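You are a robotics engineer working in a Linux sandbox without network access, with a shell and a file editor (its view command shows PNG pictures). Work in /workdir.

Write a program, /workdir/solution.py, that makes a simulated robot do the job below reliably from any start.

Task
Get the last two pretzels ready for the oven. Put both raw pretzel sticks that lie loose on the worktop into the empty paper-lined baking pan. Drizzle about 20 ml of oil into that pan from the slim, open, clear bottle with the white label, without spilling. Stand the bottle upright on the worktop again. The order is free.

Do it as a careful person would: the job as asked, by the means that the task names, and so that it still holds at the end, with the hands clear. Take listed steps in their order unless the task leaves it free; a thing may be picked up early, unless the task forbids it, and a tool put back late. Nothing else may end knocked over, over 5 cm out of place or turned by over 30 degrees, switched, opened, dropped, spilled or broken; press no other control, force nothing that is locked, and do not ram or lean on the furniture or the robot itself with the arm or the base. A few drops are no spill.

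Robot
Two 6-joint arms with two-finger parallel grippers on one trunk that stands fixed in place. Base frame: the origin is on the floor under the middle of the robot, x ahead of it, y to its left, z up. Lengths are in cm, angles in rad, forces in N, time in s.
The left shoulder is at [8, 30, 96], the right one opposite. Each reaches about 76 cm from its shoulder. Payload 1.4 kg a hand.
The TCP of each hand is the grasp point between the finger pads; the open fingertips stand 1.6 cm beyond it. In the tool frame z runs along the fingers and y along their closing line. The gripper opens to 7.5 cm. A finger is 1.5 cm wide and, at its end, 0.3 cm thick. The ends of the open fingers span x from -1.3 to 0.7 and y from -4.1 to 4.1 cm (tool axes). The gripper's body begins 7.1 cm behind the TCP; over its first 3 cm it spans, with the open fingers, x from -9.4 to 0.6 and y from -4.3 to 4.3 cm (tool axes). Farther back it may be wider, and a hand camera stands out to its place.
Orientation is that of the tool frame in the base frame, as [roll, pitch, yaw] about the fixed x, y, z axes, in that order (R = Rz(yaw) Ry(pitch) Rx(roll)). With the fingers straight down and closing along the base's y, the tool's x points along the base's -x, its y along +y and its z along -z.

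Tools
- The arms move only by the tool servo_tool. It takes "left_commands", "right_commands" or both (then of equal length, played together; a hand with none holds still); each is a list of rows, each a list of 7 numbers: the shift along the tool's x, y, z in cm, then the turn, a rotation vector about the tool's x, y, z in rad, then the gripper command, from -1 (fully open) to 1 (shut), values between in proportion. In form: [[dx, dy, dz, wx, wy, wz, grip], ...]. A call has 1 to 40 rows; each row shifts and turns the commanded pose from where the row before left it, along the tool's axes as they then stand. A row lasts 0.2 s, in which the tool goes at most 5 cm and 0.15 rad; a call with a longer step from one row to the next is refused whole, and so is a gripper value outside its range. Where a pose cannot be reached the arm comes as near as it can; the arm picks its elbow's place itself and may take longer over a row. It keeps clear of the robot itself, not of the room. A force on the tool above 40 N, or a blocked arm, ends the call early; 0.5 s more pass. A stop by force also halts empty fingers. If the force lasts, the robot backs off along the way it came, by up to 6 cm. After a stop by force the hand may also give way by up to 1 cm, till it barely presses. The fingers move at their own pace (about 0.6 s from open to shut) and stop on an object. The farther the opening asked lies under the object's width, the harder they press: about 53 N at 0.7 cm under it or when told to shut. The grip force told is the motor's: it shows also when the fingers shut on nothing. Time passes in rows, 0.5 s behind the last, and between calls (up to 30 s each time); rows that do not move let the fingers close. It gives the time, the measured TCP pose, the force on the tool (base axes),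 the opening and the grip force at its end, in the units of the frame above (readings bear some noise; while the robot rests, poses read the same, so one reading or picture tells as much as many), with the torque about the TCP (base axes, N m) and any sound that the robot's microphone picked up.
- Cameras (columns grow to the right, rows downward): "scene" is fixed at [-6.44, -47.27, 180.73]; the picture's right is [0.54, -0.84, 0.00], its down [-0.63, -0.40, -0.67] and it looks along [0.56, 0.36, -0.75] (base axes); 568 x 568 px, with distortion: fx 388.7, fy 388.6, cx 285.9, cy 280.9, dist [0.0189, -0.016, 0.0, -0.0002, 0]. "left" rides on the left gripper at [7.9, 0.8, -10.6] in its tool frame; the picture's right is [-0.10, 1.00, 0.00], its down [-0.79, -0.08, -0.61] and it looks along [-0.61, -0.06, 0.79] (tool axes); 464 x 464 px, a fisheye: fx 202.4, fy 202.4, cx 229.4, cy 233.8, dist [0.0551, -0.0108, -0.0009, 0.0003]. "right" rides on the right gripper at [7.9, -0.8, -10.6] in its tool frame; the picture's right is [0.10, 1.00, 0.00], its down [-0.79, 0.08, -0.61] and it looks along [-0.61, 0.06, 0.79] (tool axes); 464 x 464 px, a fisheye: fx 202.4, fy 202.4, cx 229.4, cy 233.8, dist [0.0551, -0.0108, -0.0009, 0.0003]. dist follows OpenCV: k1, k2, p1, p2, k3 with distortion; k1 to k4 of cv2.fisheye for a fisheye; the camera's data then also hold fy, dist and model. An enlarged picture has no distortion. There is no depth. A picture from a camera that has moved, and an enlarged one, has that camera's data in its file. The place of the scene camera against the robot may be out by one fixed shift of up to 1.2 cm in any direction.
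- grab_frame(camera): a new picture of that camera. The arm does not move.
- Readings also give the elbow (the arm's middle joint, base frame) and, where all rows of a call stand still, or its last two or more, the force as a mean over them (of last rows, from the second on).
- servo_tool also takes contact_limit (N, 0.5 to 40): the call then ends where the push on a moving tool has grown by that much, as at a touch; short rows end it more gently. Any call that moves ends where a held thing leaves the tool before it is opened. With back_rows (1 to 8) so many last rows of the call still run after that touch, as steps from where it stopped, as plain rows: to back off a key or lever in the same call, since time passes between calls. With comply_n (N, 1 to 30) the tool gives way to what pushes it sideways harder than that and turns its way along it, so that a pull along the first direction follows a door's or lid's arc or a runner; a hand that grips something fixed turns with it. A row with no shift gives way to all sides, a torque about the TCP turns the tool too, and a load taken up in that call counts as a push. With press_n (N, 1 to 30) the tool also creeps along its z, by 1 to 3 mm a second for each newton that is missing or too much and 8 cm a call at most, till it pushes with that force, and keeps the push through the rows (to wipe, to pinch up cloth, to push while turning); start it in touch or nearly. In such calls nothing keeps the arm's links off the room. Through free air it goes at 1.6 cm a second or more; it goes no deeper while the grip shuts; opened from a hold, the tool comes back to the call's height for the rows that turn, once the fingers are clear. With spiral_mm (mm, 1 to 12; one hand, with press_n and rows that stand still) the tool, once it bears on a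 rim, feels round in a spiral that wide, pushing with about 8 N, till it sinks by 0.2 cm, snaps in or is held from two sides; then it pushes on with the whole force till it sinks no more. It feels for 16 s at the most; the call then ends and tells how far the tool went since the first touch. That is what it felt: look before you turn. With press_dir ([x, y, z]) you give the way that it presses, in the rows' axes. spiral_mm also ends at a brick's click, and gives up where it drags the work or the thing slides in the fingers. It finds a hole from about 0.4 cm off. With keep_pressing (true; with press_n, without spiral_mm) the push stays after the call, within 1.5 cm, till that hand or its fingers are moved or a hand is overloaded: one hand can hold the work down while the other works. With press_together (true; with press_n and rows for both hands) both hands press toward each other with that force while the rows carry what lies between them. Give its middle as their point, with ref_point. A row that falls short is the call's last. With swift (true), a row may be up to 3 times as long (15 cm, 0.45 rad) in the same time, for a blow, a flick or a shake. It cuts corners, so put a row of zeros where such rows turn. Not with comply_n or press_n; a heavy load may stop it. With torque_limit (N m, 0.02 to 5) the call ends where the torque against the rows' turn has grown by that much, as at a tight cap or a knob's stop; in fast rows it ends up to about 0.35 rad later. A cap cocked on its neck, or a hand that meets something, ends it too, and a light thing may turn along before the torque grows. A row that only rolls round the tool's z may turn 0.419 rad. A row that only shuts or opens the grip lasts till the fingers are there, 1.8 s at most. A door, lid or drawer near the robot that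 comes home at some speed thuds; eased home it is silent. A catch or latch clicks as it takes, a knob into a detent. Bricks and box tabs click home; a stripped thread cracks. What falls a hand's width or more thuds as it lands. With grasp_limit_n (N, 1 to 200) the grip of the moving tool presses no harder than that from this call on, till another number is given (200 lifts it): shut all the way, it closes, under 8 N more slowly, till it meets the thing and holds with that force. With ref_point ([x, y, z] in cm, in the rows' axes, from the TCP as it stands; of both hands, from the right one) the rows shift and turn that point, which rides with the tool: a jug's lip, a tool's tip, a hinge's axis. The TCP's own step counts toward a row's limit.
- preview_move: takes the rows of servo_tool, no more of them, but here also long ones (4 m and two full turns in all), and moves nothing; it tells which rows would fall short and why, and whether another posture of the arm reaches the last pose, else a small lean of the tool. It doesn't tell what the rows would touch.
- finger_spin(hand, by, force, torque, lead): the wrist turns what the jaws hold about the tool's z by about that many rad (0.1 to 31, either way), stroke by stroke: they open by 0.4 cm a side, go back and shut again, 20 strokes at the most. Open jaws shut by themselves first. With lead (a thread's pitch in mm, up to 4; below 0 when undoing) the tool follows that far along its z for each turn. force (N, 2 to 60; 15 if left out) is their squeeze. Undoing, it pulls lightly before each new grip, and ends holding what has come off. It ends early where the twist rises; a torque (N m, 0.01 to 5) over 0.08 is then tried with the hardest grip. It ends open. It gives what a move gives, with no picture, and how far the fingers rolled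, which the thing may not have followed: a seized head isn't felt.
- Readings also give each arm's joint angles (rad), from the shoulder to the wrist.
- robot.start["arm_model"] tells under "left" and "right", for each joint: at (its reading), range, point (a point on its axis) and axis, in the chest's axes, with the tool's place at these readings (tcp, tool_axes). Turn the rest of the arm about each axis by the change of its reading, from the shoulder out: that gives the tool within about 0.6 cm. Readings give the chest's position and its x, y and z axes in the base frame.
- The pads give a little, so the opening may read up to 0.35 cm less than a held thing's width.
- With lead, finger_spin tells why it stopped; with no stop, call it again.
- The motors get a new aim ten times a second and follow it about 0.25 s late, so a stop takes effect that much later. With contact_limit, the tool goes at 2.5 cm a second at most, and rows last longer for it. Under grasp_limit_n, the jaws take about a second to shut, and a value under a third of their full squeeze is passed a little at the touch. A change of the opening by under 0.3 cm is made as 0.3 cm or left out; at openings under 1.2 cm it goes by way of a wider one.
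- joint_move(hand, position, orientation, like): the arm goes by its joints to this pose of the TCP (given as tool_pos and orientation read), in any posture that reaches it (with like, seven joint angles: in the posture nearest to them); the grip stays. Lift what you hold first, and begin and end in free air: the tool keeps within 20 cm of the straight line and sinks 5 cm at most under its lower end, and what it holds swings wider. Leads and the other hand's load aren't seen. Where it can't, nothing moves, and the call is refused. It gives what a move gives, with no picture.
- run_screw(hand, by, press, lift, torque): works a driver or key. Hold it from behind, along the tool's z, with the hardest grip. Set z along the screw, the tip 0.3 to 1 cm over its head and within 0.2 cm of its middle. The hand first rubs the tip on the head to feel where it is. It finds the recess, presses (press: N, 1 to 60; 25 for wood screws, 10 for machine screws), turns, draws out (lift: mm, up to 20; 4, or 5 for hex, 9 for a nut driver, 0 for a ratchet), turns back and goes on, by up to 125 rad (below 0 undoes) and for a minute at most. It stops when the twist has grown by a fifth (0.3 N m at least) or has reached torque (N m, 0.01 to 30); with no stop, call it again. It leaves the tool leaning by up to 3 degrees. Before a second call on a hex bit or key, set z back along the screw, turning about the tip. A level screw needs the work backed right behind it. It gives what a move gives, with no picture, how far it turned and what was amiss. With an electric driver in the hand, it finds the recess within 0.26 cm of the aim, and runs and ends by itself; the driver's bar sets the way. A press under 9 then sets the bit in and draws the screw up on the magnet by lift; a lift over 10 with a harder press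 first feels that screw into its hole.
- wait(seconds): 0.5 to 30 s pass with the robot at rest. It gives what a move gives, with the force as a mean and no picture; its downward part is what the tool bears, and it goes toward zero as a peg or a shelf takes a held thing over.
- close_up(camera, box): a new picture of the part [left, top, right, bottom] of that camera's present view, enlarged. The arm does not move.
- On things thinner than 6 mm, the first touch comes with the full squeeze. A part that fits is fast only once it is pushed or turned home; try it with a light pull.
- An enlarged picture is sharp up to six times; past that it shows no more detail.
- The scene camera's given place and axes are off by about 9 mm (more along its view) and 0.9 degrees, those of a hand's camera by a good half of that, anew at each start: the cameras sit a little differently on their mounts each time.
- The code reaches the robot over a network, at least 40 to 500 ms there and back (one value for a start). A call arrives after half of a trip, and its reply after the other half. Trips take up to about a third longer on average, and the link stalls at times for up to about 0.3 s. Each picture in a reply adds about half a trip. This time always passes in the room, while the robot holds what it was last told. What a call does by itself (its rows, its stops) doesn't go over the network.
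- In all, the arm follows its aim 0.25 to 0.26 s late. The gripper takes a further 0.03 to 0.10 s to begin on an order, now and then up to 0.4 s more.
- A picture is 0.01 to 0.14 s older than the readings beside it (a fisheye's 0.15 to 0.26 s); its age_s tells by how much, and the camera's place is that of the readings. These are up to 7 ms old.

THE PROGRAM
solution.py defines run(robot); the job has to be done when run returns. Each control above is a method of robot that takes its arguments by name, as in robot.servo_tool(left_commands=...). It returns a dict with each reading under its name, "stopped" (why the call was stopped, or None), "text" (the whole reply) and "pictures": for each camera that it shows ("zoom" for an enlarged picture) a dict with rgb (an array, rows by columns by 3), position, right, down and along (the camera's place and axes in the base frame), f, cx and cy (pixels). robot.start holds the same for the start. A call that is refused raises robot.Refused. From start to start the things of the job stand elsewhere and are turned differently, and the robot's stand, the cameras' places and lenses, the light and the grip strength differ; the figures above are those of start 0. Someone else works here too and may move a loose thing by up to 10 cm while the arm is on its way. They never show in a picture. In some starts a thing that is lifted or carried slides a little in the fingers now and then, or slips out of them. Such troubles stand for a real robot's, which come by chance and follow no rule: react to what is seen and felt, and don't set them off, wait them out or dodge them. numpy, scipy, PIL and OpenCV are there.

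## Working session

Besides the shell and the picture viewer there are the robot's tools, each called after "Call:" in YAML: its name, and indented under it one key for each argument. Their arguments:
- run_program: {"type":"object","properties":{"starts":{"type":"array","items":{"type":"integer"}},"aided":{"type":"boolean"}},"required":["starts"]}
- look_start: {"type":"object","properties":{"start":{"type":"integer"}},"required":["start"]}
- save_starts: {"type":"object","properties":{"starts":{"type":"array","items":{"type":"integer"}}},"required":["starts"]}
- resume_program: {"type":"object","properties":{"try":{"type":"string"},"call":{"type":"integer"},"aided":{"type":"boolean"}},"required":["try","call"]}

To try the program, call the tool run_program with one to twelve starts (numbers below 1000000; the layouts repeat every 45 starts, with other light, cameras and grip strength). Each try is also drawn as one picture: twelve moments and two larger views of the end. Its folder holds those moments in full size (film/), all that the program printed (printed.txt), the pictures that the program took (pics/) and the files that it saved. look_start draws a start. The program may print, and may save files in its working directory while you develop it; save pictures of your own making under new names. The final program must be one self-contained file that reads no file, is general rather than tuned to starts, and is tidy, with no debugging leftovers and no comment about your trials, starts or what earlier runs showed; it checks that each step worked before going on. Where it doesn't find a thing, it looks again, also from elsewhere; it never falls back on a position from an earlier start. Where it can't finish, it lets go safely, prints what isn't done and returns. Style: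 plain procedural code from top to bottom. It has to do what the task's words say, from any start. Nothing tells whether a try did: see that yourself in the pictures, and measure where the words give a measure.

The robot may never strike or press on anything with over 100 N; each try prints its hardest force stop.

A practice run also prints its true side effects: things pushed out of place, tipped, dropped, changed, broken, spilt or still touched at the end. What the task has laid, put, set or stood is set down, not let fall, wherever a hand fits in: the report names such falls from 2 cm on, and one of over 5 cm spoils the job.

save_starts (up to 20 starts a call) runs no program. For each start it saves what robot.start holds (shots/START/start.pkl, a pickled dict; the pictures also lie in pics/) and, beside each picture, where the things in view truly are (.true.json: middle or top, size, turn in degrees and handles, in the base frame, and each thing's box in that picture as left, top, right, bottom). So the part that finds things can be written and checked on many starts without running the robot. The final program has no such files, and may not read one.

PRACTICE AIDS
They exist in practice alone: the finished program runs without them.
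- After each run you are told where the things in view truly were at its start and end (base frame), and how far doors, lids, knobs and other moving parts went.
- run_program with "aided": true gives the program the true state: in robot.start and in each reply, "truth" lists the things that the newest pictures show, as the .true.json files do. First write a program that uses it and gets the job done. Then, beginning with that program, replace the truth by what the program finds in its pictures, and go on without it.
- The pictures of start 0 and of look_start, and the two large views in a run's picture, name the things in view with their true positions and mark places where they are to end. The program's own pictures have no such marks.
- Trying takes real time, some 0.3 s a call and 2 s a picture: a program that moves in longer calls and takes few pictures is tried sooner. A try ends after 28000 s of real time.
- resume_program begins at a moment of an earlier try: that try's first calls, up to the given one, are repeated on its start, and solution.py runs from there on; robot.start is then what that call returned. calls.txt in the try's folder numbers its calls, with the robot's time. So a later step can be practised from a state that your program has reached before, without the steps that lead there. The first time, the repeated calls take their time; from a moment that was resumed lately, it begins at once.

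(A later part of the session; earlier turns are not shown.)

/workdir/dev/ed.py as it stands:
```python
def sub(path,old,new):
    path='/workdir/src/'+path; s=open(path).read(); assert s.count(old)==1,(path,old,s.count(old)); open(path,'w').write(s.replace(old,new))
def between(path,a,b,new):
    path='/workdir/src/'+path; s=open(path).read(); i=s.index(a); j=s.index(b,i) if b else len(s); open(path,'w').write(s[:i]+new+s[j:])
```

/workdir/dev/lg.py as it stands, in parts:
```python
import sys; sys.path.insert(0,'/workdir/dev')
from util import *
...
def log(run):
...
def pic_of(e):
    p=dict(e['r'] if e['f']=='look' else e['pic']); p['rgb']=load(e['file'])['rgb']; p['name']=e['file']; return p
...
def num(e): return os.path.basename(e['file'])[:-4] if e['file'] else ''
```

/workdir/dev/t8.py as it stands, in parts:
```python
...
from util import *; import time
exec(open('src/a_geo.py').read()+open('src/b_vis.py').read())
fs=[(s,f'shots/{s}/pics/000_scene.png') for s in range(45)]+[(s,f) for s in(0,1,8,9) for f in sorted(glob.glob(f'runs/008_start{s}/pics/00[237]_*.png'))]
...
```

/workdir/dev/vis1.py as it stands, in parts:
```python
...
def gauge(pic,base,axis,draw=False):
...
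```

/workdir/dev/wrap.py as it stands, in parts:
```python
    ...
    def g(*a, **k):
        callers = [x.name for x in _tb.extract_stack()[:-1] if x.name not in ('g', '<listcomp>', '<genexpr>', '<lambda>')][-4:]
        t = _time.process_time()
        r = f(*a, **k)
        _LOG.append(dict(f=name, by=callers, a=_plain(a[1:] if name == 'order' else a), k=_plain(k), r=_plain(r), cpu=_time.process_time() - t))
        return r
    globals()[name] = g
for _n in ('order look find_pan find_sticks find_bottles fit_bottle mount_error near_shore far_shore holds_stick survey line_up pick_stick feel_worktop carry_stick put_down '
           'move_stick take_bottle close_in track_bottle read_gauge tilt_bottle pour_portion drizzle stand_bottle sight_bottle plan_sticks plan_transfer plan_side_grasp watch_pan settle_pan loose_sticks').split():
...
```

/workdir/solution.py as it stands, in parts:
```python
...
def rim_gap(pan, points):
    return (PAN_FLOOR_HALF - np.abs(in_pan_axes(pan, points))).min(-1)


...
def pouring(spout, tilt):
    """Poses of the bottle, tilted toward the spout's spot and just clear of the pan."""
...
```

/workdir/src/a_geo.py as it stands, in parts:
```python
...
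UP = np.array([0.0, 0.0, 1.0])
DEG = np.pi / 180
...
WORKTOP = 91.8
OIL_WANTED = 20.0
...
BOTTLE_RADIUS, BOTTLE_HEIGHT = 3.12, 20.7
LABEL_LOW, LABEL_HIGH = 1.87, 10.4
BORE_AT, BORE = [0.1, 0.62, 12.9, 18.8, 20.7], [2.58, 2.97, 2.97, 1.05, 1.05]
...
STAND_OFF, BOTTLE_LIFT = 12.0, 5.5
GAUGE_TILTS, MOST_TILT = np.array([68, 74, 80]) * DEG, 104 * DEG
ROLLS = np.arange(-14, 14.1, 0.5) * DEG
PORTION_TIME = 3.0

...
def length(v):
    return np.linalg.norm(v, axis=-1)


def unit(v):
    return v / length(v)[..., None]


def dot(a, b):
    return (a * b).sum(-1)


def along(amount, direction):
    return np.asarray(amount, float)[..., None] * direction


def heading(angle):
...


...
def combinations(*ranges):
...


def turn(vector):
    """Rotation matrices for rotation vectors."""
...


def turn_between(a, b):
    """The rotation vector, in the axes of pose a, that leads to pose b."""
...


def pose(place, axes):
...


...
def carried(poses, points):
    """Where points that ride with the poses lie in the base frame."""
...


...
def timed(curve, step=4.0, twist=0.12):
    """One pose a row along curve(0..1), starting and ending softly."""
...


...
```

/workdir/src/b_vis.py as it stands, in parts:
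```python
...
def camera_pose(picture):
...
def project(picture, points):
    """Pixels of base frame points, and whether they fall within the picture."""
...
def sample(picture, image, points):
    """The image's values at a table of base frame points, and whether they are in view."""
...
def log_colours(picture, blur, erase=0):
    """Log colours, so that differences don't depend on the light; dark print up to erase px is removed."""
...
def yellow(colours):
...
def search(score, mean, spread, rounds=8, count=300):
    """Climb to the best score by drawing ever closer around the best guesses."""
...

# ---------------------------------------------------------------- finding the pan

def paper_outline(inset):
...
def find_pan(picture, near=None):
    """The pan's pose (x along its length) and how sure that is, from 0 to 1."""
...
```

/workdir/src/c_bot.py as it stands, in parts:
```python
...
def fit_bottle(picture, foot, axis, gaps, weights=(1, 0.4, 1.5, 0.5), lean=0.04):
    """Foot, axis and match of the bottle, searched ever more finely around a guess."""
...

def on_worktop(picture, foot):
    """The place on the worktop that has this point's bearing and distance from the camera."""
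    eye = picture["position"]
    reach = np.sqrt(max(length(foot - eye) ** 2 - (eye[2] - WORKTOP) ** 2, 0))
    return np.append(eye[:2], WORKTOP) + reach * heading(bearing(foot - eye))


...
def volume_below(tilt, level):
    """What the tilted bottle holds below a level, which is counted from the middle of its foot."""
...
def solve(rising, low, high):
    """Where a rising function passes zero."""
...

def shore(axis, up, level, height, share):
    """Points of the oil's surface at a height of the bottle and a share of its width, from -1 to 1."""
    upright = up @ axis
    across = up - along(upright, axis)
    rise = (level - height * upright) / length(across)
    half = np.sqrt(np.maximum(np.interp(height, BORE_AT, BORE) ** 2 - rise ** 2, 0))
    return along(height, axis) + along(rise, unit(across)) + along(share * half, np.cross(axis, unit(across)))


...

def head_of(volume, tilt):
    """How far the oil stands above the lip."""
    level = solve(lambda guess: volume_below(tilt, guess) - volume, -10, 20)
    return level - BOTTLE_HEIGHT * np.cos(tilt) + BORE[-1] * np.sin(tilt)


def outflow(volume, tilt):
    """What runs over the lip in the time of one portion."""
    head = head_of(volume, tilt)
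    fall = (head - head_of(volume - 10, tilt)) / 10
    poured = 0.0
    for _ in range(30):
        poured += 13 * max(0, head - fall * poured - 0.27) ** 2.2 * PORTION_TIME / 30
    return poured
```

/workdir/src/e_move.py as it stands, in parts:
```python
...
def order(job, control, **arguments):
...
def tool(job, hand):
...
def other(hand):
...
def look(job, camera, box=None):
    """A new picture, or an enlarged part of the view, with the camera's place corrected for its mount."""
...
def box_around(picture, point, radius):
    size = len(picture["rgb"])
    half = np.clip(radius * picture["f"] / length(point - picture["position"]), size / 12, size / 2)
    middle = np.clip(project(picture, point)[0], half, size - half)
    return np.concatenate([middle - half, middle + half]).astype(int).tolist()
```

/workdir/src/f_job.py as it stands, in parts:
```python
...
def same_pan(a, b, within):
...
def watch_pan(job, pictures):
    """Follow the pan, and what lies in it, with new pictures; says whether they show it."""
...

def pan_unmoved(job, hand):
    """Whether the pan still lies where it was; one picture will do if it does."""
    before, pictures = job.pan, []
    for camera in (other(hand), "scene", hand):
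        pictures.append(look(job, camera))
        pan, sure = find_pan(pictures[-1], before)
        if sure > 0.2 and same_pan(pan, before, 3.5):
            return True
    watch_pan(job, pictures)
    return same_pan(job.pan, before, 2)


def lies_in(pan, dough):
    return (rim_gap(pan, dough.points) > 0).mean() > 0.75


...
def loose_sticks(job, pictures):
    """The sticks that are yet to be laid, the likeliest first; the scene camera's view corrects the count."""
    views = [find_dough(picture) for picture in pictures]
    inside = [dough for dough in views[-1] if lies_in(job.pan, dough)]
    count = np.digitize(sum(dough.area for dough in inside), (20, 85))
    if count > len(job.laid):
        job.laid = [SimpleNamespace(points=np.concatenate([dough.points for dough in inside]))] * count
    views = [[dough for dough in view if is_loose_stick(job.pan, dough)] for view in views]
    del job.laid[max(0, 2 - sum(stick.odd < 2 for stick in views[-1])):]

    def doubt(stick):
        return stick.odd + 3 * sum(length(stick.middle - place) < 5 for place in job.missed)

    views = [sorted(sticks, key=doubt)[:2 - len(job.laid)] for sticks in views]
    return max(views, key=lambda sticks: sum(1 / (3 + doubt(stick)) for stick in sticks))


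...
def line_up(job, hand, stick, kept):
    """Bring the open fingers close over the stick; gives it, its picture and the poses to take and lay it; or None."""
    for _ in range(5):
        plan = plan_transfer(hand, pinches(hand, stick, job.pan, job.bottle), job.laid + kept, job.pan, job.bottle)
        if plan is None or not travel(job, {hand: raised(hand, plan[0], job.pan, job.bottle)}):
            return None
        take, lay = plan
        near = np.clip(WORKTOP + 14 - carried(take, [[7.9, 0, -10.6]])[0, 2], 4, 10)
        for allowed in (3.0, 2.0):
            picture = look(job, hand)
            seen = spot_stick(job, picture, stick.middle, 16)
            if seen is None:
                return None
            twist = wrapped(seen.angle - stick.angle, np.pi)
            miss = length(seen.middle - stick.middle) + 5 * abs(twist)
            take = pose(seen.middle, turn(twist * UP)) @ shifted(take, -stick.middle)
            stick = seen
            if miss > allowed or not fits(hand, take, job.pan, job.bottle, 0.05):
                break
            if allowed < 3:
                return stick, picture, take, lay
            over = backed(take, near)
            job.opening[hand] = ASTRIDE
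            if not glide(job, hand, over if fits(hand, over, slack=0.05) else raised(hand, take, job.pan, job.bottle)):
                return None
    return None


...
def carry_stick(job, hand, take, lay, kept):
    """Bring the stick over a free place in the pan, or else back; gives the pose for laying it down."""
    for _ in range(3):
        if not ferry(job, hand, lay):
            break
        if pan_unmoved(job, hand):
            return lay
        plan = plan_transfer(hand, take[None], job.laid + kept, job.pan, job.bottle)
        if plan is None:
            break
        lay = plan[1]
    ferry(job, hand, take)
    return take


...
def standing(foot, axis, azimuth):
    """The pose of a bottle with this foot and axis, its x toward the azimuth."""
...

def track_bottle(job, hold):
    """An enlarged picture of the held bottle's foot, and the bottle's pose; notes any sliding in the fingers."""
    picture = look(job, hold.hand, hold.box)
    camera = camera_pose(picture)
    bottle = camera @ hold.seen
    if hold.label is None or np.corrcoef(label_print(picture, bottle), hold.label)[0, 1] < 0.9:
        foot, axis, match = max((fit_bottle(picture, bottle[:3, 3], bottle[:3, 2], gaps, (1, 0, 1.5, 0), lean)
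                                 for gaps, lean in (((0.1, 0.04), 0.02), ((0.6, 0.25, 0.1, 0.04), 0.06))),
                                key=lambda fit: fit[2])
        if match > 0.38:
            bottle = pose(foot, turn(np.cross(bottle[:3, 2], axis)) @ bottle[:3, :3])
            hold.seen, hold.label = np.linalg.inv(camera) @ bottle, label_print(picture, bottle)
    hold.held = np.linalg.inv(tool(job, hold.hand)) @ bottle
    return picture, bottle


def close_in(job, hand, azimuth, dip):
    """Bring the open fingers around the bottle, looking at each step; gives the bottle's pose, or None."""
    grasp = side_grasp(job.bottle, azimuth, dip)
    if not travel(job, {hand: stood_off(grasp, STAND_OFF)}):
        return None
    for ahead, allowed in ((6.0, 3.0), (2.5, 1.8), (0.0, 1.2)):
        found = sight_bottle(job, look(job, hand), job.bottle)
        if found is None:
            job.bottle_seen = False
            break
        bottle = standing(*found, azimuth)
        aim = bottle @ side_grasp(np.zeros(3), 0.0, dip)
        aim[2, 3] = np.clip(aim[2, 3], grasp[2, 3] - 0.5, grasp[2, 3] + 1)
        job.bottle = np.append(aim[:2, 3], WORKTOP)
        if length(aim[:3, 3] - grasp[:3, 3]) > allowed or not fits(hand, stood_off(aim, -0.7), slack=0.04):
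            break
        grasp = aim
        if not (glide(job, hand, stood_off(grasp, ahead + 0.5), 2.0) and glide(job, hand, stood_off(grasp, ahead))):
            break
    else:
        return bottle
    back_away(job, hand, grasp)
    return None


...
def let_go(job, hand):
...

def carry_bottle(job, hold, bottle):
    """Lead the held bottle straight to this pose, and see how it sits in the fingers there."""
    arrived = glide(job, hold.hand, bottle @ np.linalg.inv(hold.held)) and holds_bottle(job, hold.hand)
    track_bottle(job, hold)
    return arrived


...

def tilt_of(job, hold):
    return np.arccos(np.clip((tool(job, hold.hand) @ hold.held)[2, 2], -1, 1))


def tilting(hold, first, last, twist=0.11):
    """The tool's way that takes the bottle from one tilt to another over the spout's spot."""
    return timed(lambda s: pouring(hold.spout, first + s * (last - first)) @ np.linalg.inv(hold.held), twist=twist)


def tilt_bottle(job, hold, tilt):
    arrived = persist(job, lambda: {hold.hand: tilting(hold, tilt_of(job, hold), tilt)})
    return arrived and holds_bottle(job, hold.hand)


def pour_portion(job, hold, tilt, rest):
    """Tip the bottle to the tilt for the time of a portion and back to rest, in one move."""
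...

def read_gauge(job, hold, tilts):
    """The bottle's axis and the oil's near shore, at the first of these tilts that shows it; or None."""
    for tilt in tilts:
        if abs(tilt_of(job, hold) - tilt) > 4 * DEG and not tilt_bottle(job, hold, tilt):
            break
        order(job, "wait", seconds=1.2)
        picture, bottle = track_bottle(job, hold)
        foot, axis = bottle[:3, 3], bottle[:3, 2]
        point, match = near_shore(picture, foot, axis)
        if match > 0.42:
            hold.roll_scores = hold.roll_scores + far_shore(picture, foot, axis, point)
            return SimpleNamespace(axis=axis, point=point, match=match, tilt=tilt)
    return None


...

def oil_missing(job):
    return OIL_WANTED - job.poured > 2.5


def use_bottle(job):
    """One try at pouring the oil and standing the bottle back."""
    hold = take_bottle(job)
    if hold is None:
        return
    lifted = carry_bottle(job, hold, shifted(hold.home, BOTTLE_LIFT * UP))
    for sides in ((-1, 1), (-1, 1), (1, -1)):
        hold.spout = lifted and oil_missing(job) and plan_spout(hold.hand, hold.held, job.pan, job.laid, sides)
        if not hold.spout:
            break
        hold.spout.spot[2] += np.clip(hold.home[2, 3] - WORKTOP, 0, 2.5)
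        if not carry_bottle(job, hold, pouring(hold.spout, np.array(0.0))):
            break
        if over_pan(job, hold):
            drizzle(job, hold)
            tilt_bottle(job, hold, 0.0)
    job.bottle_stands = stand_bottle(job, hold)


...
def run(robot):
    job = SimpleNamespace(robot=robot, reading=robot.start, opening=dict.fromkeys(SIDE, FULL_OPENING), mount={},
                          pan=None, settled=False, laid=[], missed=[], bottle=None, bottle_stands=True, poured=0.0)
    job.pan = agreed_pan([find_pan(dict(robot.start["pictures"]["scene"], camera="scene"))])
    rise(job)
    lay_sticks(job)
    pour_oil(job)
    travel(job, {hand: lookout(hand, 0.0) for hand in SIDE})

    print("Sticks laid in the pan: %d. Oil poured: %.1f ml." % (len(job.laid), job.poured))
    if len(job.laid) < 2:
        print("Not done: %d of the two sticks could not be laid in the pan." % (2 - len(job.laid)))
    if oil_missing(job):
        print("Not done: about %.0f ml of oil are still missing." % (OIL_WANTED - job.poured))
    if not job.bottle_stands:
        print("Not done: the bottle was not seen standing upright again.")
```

```bash
cd /workdir && cat > /tmp/e.py <<'E'
import sys; sys.path.insert(0,'/workdir/dev')
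from ed import *
sub('a_geo.py','''GAUGE_TILTS, MOST_TILT = np.array([68, 74, 80]) * DEG, 104 * DEG
ROLLS = np.arange(-14, 14.1, 0.5) * DEG
''','''PLUMB_TILTS, GAUGE_TILTS, MOST_TILT = np.array([62, 75]) * DEG, np.array([80, 74, 68, 62]) * DEG, 104 * DEG
''')
sub('b_vis.py','''# ---------------------------------------------------------------- finding the pan
''','''def straight_edges(picture):
    """The rays to both ends of each straight edge in a fisheye picture, apart from those of the gripper."""
    grey = cv2.cvtColor(np.sqrt(picture["rgb"] * 255.0).astype(np.uint8), cv2.COLOR_RGB2GRAY)
    ends = cv2.createLineSegmentDetector().detect(grey)[0]
    ends = np.reshape([] if ends is None else ends, (-1, 2, 2)) - [picture["cx"], picture["cy"]]
    flat, angles = ends / [picture["f"], picture["fy"]], np.linspace(0, 1.3, 300)
    angle = np.interp(length(flat), angles * np.polyval([*picture["dist"][::-1], 1], angles ** 2), angles)
    rays = np.dstack([along(np.sin(angle), unit(flat)), np.cos(angle)])
    middle = rays.mean(1)
    keep = (length(rays[:, 0] - rays[:, 1]) > 0.05) & (middle[:, 2] > 0.48)
    keep &= (middle[:, 1] < -0.15) | (np.abs(middle[:, 0]) > 0.62)
    return rays[keep] @ camera_pose(picture)[:3, :3].T


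def plumb_line(pictures):
    """The true vertical as a hand's camera sees it, from the room's square edges; and how much edge backs it."""
    a, b = np.moveaxis(np.concatenate([straight_edges(picture) for picture in pictures]), 1, 0)
    size, normal, middle = length(a - b), unit(np.cross(a, b)), unit(a + b)

    def room(g):
        return turn(g * [1, 1, 0]) @ turn(g * UP)

    def score(g, blur):
        axes = room(g)
        off = ((normal @ axes) ** 2 / np.maximum(1 - (middle @ axes) ** 2, 0.05)).min(-1)
        return np.exp(-0.5 * off / (blur ** 2 + (0.0015 / size) ** 2)) @ size

    guesses = np.column_stack(combinations(np.arange(-8, 9, 2), np.arange(-8, 9, 2), np.arange(-44, 45, 2))) * DEG
    guess, _ = search(lambda g: score(g, 0.015), guesses[score(guesses, 0.025).argmax()], [0.03] * 3, 5, 150)
    guess, support = search(lambda g: score(g, 0.007), guess, [0.01] * 3, 5, 150)
    return room(guess) @ UP, support / len(pictures)


# ---------------------------------------------------------------- finding the pan
''')
between('c_bot.py','def shore(','def head_of','''def shore(axis, up, level, height, side):
    """Points where the oil's surface meets the wall, at a height of the bottle and on one side of it."""
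    upright = up @ axis
    across = up - upright * axis
    rise = (level - height * upright) / length(across)
    half = np.sqrt(np.maximum(np.interp(height, BORE_AT, BORE) ** 2 - rise ** 2, 0))
    return along(height, axis) + along(rise, unit(across)) + along(side * half, np.cross(axis, unit(across)))


def oil_level(picture, foot, axis, up):
    """The level, from the foot, at which a pale line parts the olive surface from the amber oil; and the match."""
    image = log_colours(picture, 0.7)
    tint = yellow(image) - np.median(yellow(image)[image[..., 2] > np.percentile(image[..., 2], 70)])
    layers = np.dstack([image[..., 2] - tint, tint, image[..., 0] - image[..., 1]])
    near = np.sign((picture["position"] - foot) @ np.cross(axis, up))
    level, slope = combinations(np.arange(-1.2, 2.3, 0.0125), np.arange(-0.06, 0.061, 0.02))
    height = np.linspace(0.45, 1.55, 23)
    line = level[:, None] + slope[:, None] * (height - 1)
    above, on, below, deep = (sample(picture, layers, foot + shore(axis, up, line + d, height, near))[0]
                              for d in (0.06, 0, -0.06, -0.25))
    pale = np.tanh((on - np.maximum(above, below))[..., 0] / 0.15)
    redder = np.tanh((below - above)[..., 2] / 0.1)
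    amber = np.clip(np.minimum(below, deep)[..., 1] / 0.25, 0, 1)
    scores = ((pale + redder) * amber).mean(1) / 2
    weights = np.exp((scores - scores.max()) / 0.03) * (np.abs(level - level[scores.argmax()]) < 0.1)
    return np.average(level, weights=weights), scores.max()


''')
sub('c_bot.py','''def on_worktop(''','''def label_reader(picture, blur):
    """A function that gives the print on the near side of the label for each of some poses of the bottle."""
    image = log_colours(picture, blur)[..., 2]
    detail = np.tanh((image - cv2.GaussianBlur(image, (0, 0), 3 * blur)) / 0.25)
    around, height = combinations(np.pi + np.linspace(-0.9, 0.9, 45), LABEL_LOW + np.linspace(-0.05, 3.3, 40))
    points = BOTTLE_RADIUS * heading(around) + along(height, UP)

    def read(bottles):
        values = sample(picture, detail, carried(bottles, points))[0]
        return unit(values - values.mean(1, keepdims=True) + 1e-6)

    return read


def follow_label(picture, bottle, earlier):
    """The bottle's pose if it has slid or turned in the fingers since the earlier picture and pose; else None."""
    pivot, spread = pose(3.5 * UP, np.eye(3)), np.array([0.5, 0.5, 0.06, 0.1])

    def moved(g):
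        slide = pose(np.insert(g[:, :2], 1, 0, axis=1), turn(np.insert(g[:, 2:], 0, 0, axis=1)))
        return bottle @ pivot @ slide @ np.linalg.inv(pivot)

    def likeness(blur):
        read, wanted = label_reader(picture, blur), label_reader(earlier[0], blur)(earlier[1][None])[0]
        return lambda g: read(moved(g)) @ wanted - 0.005 * dot(g / spread, g / spread)

    fine = likeness(1.2)
    unmoved = fine(np.zeros((1, 4)))[0]
    if unmoved > 0.75:
        return None
    middling, found = likeness(3), []
    for blur in (4, 7, 11):
        guess, _ = search(likeness(blur), np.zeros(4), spread, 5, 300)
        guess, _ = search(middling, guess, 0.35 * spread, 5, 150)
        found.append(search(fine, guess, 0.1 * spread, 6, 120))
    guess, match = max(found, key=lambda fit: fit[1])
    return moved(guess[None])[0] if match > max(0.45, unmoved + 0.1) else None


def on_worktop(''')
sub('c_bot.py','- 0.27) ** 2.2','- 0.22) ** 2.2')
sub('e_move.py','''    half = np.clip(radius * picture["f"] / length(point - picture["position"]), size / 12, size / 2)
    middle = np.clip(project(picture, point)[0], half, size - half)
''','''    half = np.clip(radius * picture["f"] / length(point - picture["position"]), size / 12, size / 3)
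    middle = np.clip(project(picture, point)[0], [half, half + size / 15], size - half)
''')
between('f_job.py','def pan_unmoved','def lies_in','''def check_pan(job, hand):
    """Follow the pan if it has been moved while this hand is busy; one picture will do if it has not."""
    pictures = []
    for camera in (other(hand), "scene", hand):
        pictures.append(look(job, camera))
        pan, sure = find_pan(pictures[-1], job.pan)
        if sure > 0.2 and same_pan(pan, job.pan, 3.5):
            return
    watch_pan(job, pictures)


''')
sub('f_job.py','''        if pan_unmoved(job, hand):
            return lay
''','''        pan = job.pan
        check_pan(job, hand)
        if same_pan(job.pan, pan, 2):
            return lay
''')
sub('f_job.py','stick.odd < 2 for','stick.odd < 3 for')
between('f_job.py','def track_bottle','def close_in','''def track_bottle(job, hold):
    """An enlarged picture of the held bottle's foot, and the bottle's pose; notes any sliding in the fingers."""
    picture = look(job, hold.hand, hold.box)
    bottle = camera_pose(picture) @ np.linalg.inv(camera_pose(hold.seen[0])) @ hold.seen[1]
    slid = follow_label(picture, bottle, hold.seen)
    if slid is not None:
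        bottle, hold.seen = slid, (picture, slid)
    hold.held = np.linalg.inv(tool(job, hold.hand)) @ bottle
    return picture, bottle


''')
between('f_job.py','''        picture = look(job, hand)
        hold = SimpleNamespace''','def carry_bottle','''        box = box_around(look(job, hand), carried(bottle, [1.7 * UP])[0], 4.8)
        picture = look(job, hand, box)
        foot, axis, match = max((fit_bottle(picture, bottle[:3, 3], bottle[:3, 2], gaps, (1, 0, 1.5, 0), lean)
                                 for gaps, lean in (((0.1, 0.04), 0.02), ((0.6, 0.25, 0.1, 0.04), 0.06))),
                                key=lambda fit: fit[2])
        if match < 0.38:
            let_go(job, hand)
            continue
        home = standing(foot, axis, plan[1])
        return SimpleNamespace(hand=hand, box=box, home=home, seen=(picture, home),
                               held=np.linalg.inv(tool(job, hand)) @ home)
    return None


''')
between('f_job.py','def tilt_of','def tilt_bottle','''def tilt_of(job, hold):
    return np.arccos(np.clip((tool(job, hold.hand) @ hold.held)[2, 2], -1, 1)) + hold.misread


def tilting(hold, first, last, twist=0.11):
    """The tool's way that takes the bottle from one tilt to another over the spout's spot."""
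    def poses(share):
        return pouring(hold.spout, first + share * (last - first) - hold.misread) @ np.linalg.inv(hold.held)

    return timed(poses, twist=twist)


''')
between('f_job.py','def read_gauge','def oil_missing','''def find_vertical(job, hold):
    """Learn by how much the arm misreads the tilt, which decides the flow; says whether that worked."""
    pictures = []
    for tilt in PLUMB_TILTS:
        if not tilt_bottle(job, hold, tilt):
            return False
        pictures.append(look(job, hold.hand))
    hold.up, support = plumb_line(pictures)
    axis = (tool(job, hold.hand) @ hold.held)[:3, 2]
    hold.misread = np.arccos(axis @ hold.up) - np.arccos(axis[2])
    return support > 2.5


def read_gauge(job, hold, tilt):
    """What the bottle holds, gauged at this tilt, and the match; or None."""
    if abs(tilt_of(job, hold) - tilt) > 3 * DEG and not tilt_bottle(job, hold, tilt):
        return None
    order(job, "wait", seconds=1.2)
    picture, bottle = track_bottle(job, hold)
    level, match = oil_level(picture, bottle[:3, 3], bottle[:3, 2], hold.up)
    volume = volume_below(np.arccos(bottle[:3, 2] @ hold.up), level)
    return SimpleNamespace(tilt=tilt, volume=volume, match=match) if match > 0.42 else None


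def first_gauges(job, hold):
    """The gaugings before pouring that agree with one another, the clearest first."""
    gauges = [gauge for gauge in (read_gauge(job, hold, tilt) for tilt in GAUGE_TILTS) if gauge]
    gauges = [gauge for gauge in gauges if abs(gauge.volume - np.median([each.volume for each in gauges])) < 8]
    return sorted(gauges, key=lambda gauge: 0.3 * abs(gauge.tilt - 69 * DEG) - min(gauge.match, 0.65))


def oil_gone(job, hold, gauges):
    """What has left the bottle since those gaugings, read at the same tilt; or None."""
    for first in gauges:
        now = read_gauge(job, hold, first.tilt)
        if now and -6 < first.volume - now.volume < 60:
            return first.volume - now.volume
    return None


def over_pan(job, hold):
    """Whether the spout's spot still lies well within the pan."""
    check_pan(job, hold.hand)
    return rim_gap(job.pan, hold.spout.spot) > 6


def drizzle(job, hold):
    """Pour in ever smaller portions, gauging what is left in the bottle after each and learning how it flows."""
    gauges = find_vertical(job, hold) and first_gauges(job, hold)
    if not gauges:
        return
    volume = np.median([gauge.volume for gauge in gauges])
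    job.fill = job.fill or volume
    before = job.poured = max(job.poured, job.fill - volume - 6)
    lead, most = 0.0, 3.0
    for _ in range(12):
        missing, left = OIL_WANTED - job.poured, volume - job.poured + before
        if missing < 1.3 or not over_pan(job, hold):
            break
        aim = min(most, 0.45 * missing + 0.6)
        tilt = solve(lambda t: outflow(left, t + lead) - aim, 70 * DEG, MOST_TILT)
        job.poured += aim
        gone = oil_gone(job, hold, gauges) if pour_portion(job, hold, tilt, gauges[0].tilt) else None
        if gone is None:
            break
        job.poured = before + gone
        portion = max(job.poured - OIL_WANTED + missing, 0.3)
        lead = solve(lambda e: outflow(left, tilt + e) - portion, -12 * DEG, 12 * DEG)
        most = 3.0 + 2 * portion


''')
sub('f_job.py','''        hold.spout.spot[2] += np.clip(hold.home[2, 3] - WORKTOP, 0, 2.5)
''','''        hold.spout.spot[2] += np.clip(hold.home[2, 3] - WORKTOP, 0, 2.5)
        hold.misread = 0.0
''')
sub('f_job.py','''bottle=None, bottle_stands=True, poured=0.0)''','''bottle=None, bottle_stands=True,
                          fill=None, poured=0.0)''')
E
python3 /tmp/e.py
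python3 - <<'E'
s=open('/workdir/dev/wrap.py').read()
s=s.replace("find_sticks find_bottles fit_bottle mount_error near_shore far_shore holds_stick","find_dough find_bottles fit_bottle mount_error oil_level plumb_line follow_label find_vertical check_pan oil_gone first_gauges")
open('/workdir/dev/wrap.py','w').write(s)
E
./mk.sh; python3 -m pyflakes solution.py 2>/dev/null | head
cd dev; cat > k11.py <<'E'
from lg import *
import time
for run in sys.argv[1:]:
    L=log('011_start'+run); print(run,end=': ')
    for e in L:
        if e['f']=='look': last=e
        if e['f']=='look' and e['r'].get('model')=='fisheye' and 'take_bottle' in e['by'][-1:]:
            print('plumb',[np.round(x,3) for x in plumb_line([pic_of(e)])],end=' ')
        if e['f']=='track_bottle':
            p=pic_of(last); cam=camera_pose(p)
            if e['by'][-1]=='take_bottle': seen=(p,e['r'][1]); continue
            t=time.time(); B=cam@np.linalg.inv(camera_pose(seen[0]))@seen[1]; S=follow_label(p,B,seen)
            if S is not None: seen=(p,S); D=np.linalg.inv(B)@S; print(num(last)[:3],np.round(D[:3,3],2).tolist(),turn_between(B,S)/DEG,'%.1fs'%(time.time()-t),end='; ')
            elif time.time()-t>0.5: print(num(last)[:3],'LOST',end='; ')
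    print()
E
(OMP_NUM_THREADS=1 python3 k11.py 48 49 50 51 > /tmp/o0 & OMP_NUM_THREADS=1 python3 k11.py 52 53 45 46 54 > /tmp/o1; wait); cat /tmp/o0 /tmp/o1
```

```text
1517 solution.py
48: plumb [array([ 0., -0.,  1.]), np.float64(4.426)] 118 [0.05, -0.01, -0.23] [0.  2.6 7. ] 2.4s; 188 [0.23, -0.0, -0.04] [-0.  1.  7.] 2.1s; 222 [-0.31, -0.0, -0.04] [-0.   2.9  3. ] 2.3s; 
49: plumb [array([ 0., -0.,  1.]), np.float64(6.994)] 150 [0.65, -0.0, -0.63] [-0.  -2.7 -1.5] 2.1s; 
50: plumb [array([-0.,  0.,  1.]), np.float64(3.855)] 
51: plumb [array([0.1, 0.1, 1. ]), np.float64(10.22)] 
52: plumb [array([0., 0., 1.]), np.float64(4.286)] 
53: plumb [array([-0.,  0.,  1.]), np.float64(7.797)] 136 [-0.05, 0.0, 0.29] [ 0.   1.7 -1.6] 2.4s; 
45: plumb [array([-0. ,  0.1,  1. ]), np.float64(6.084)] 
46: plumb [array([ 0., -0.,  1.]), np.float64(6.443)] 
54: plumb [array([0., 0., 1.]), np.float64(7.99)] 
```

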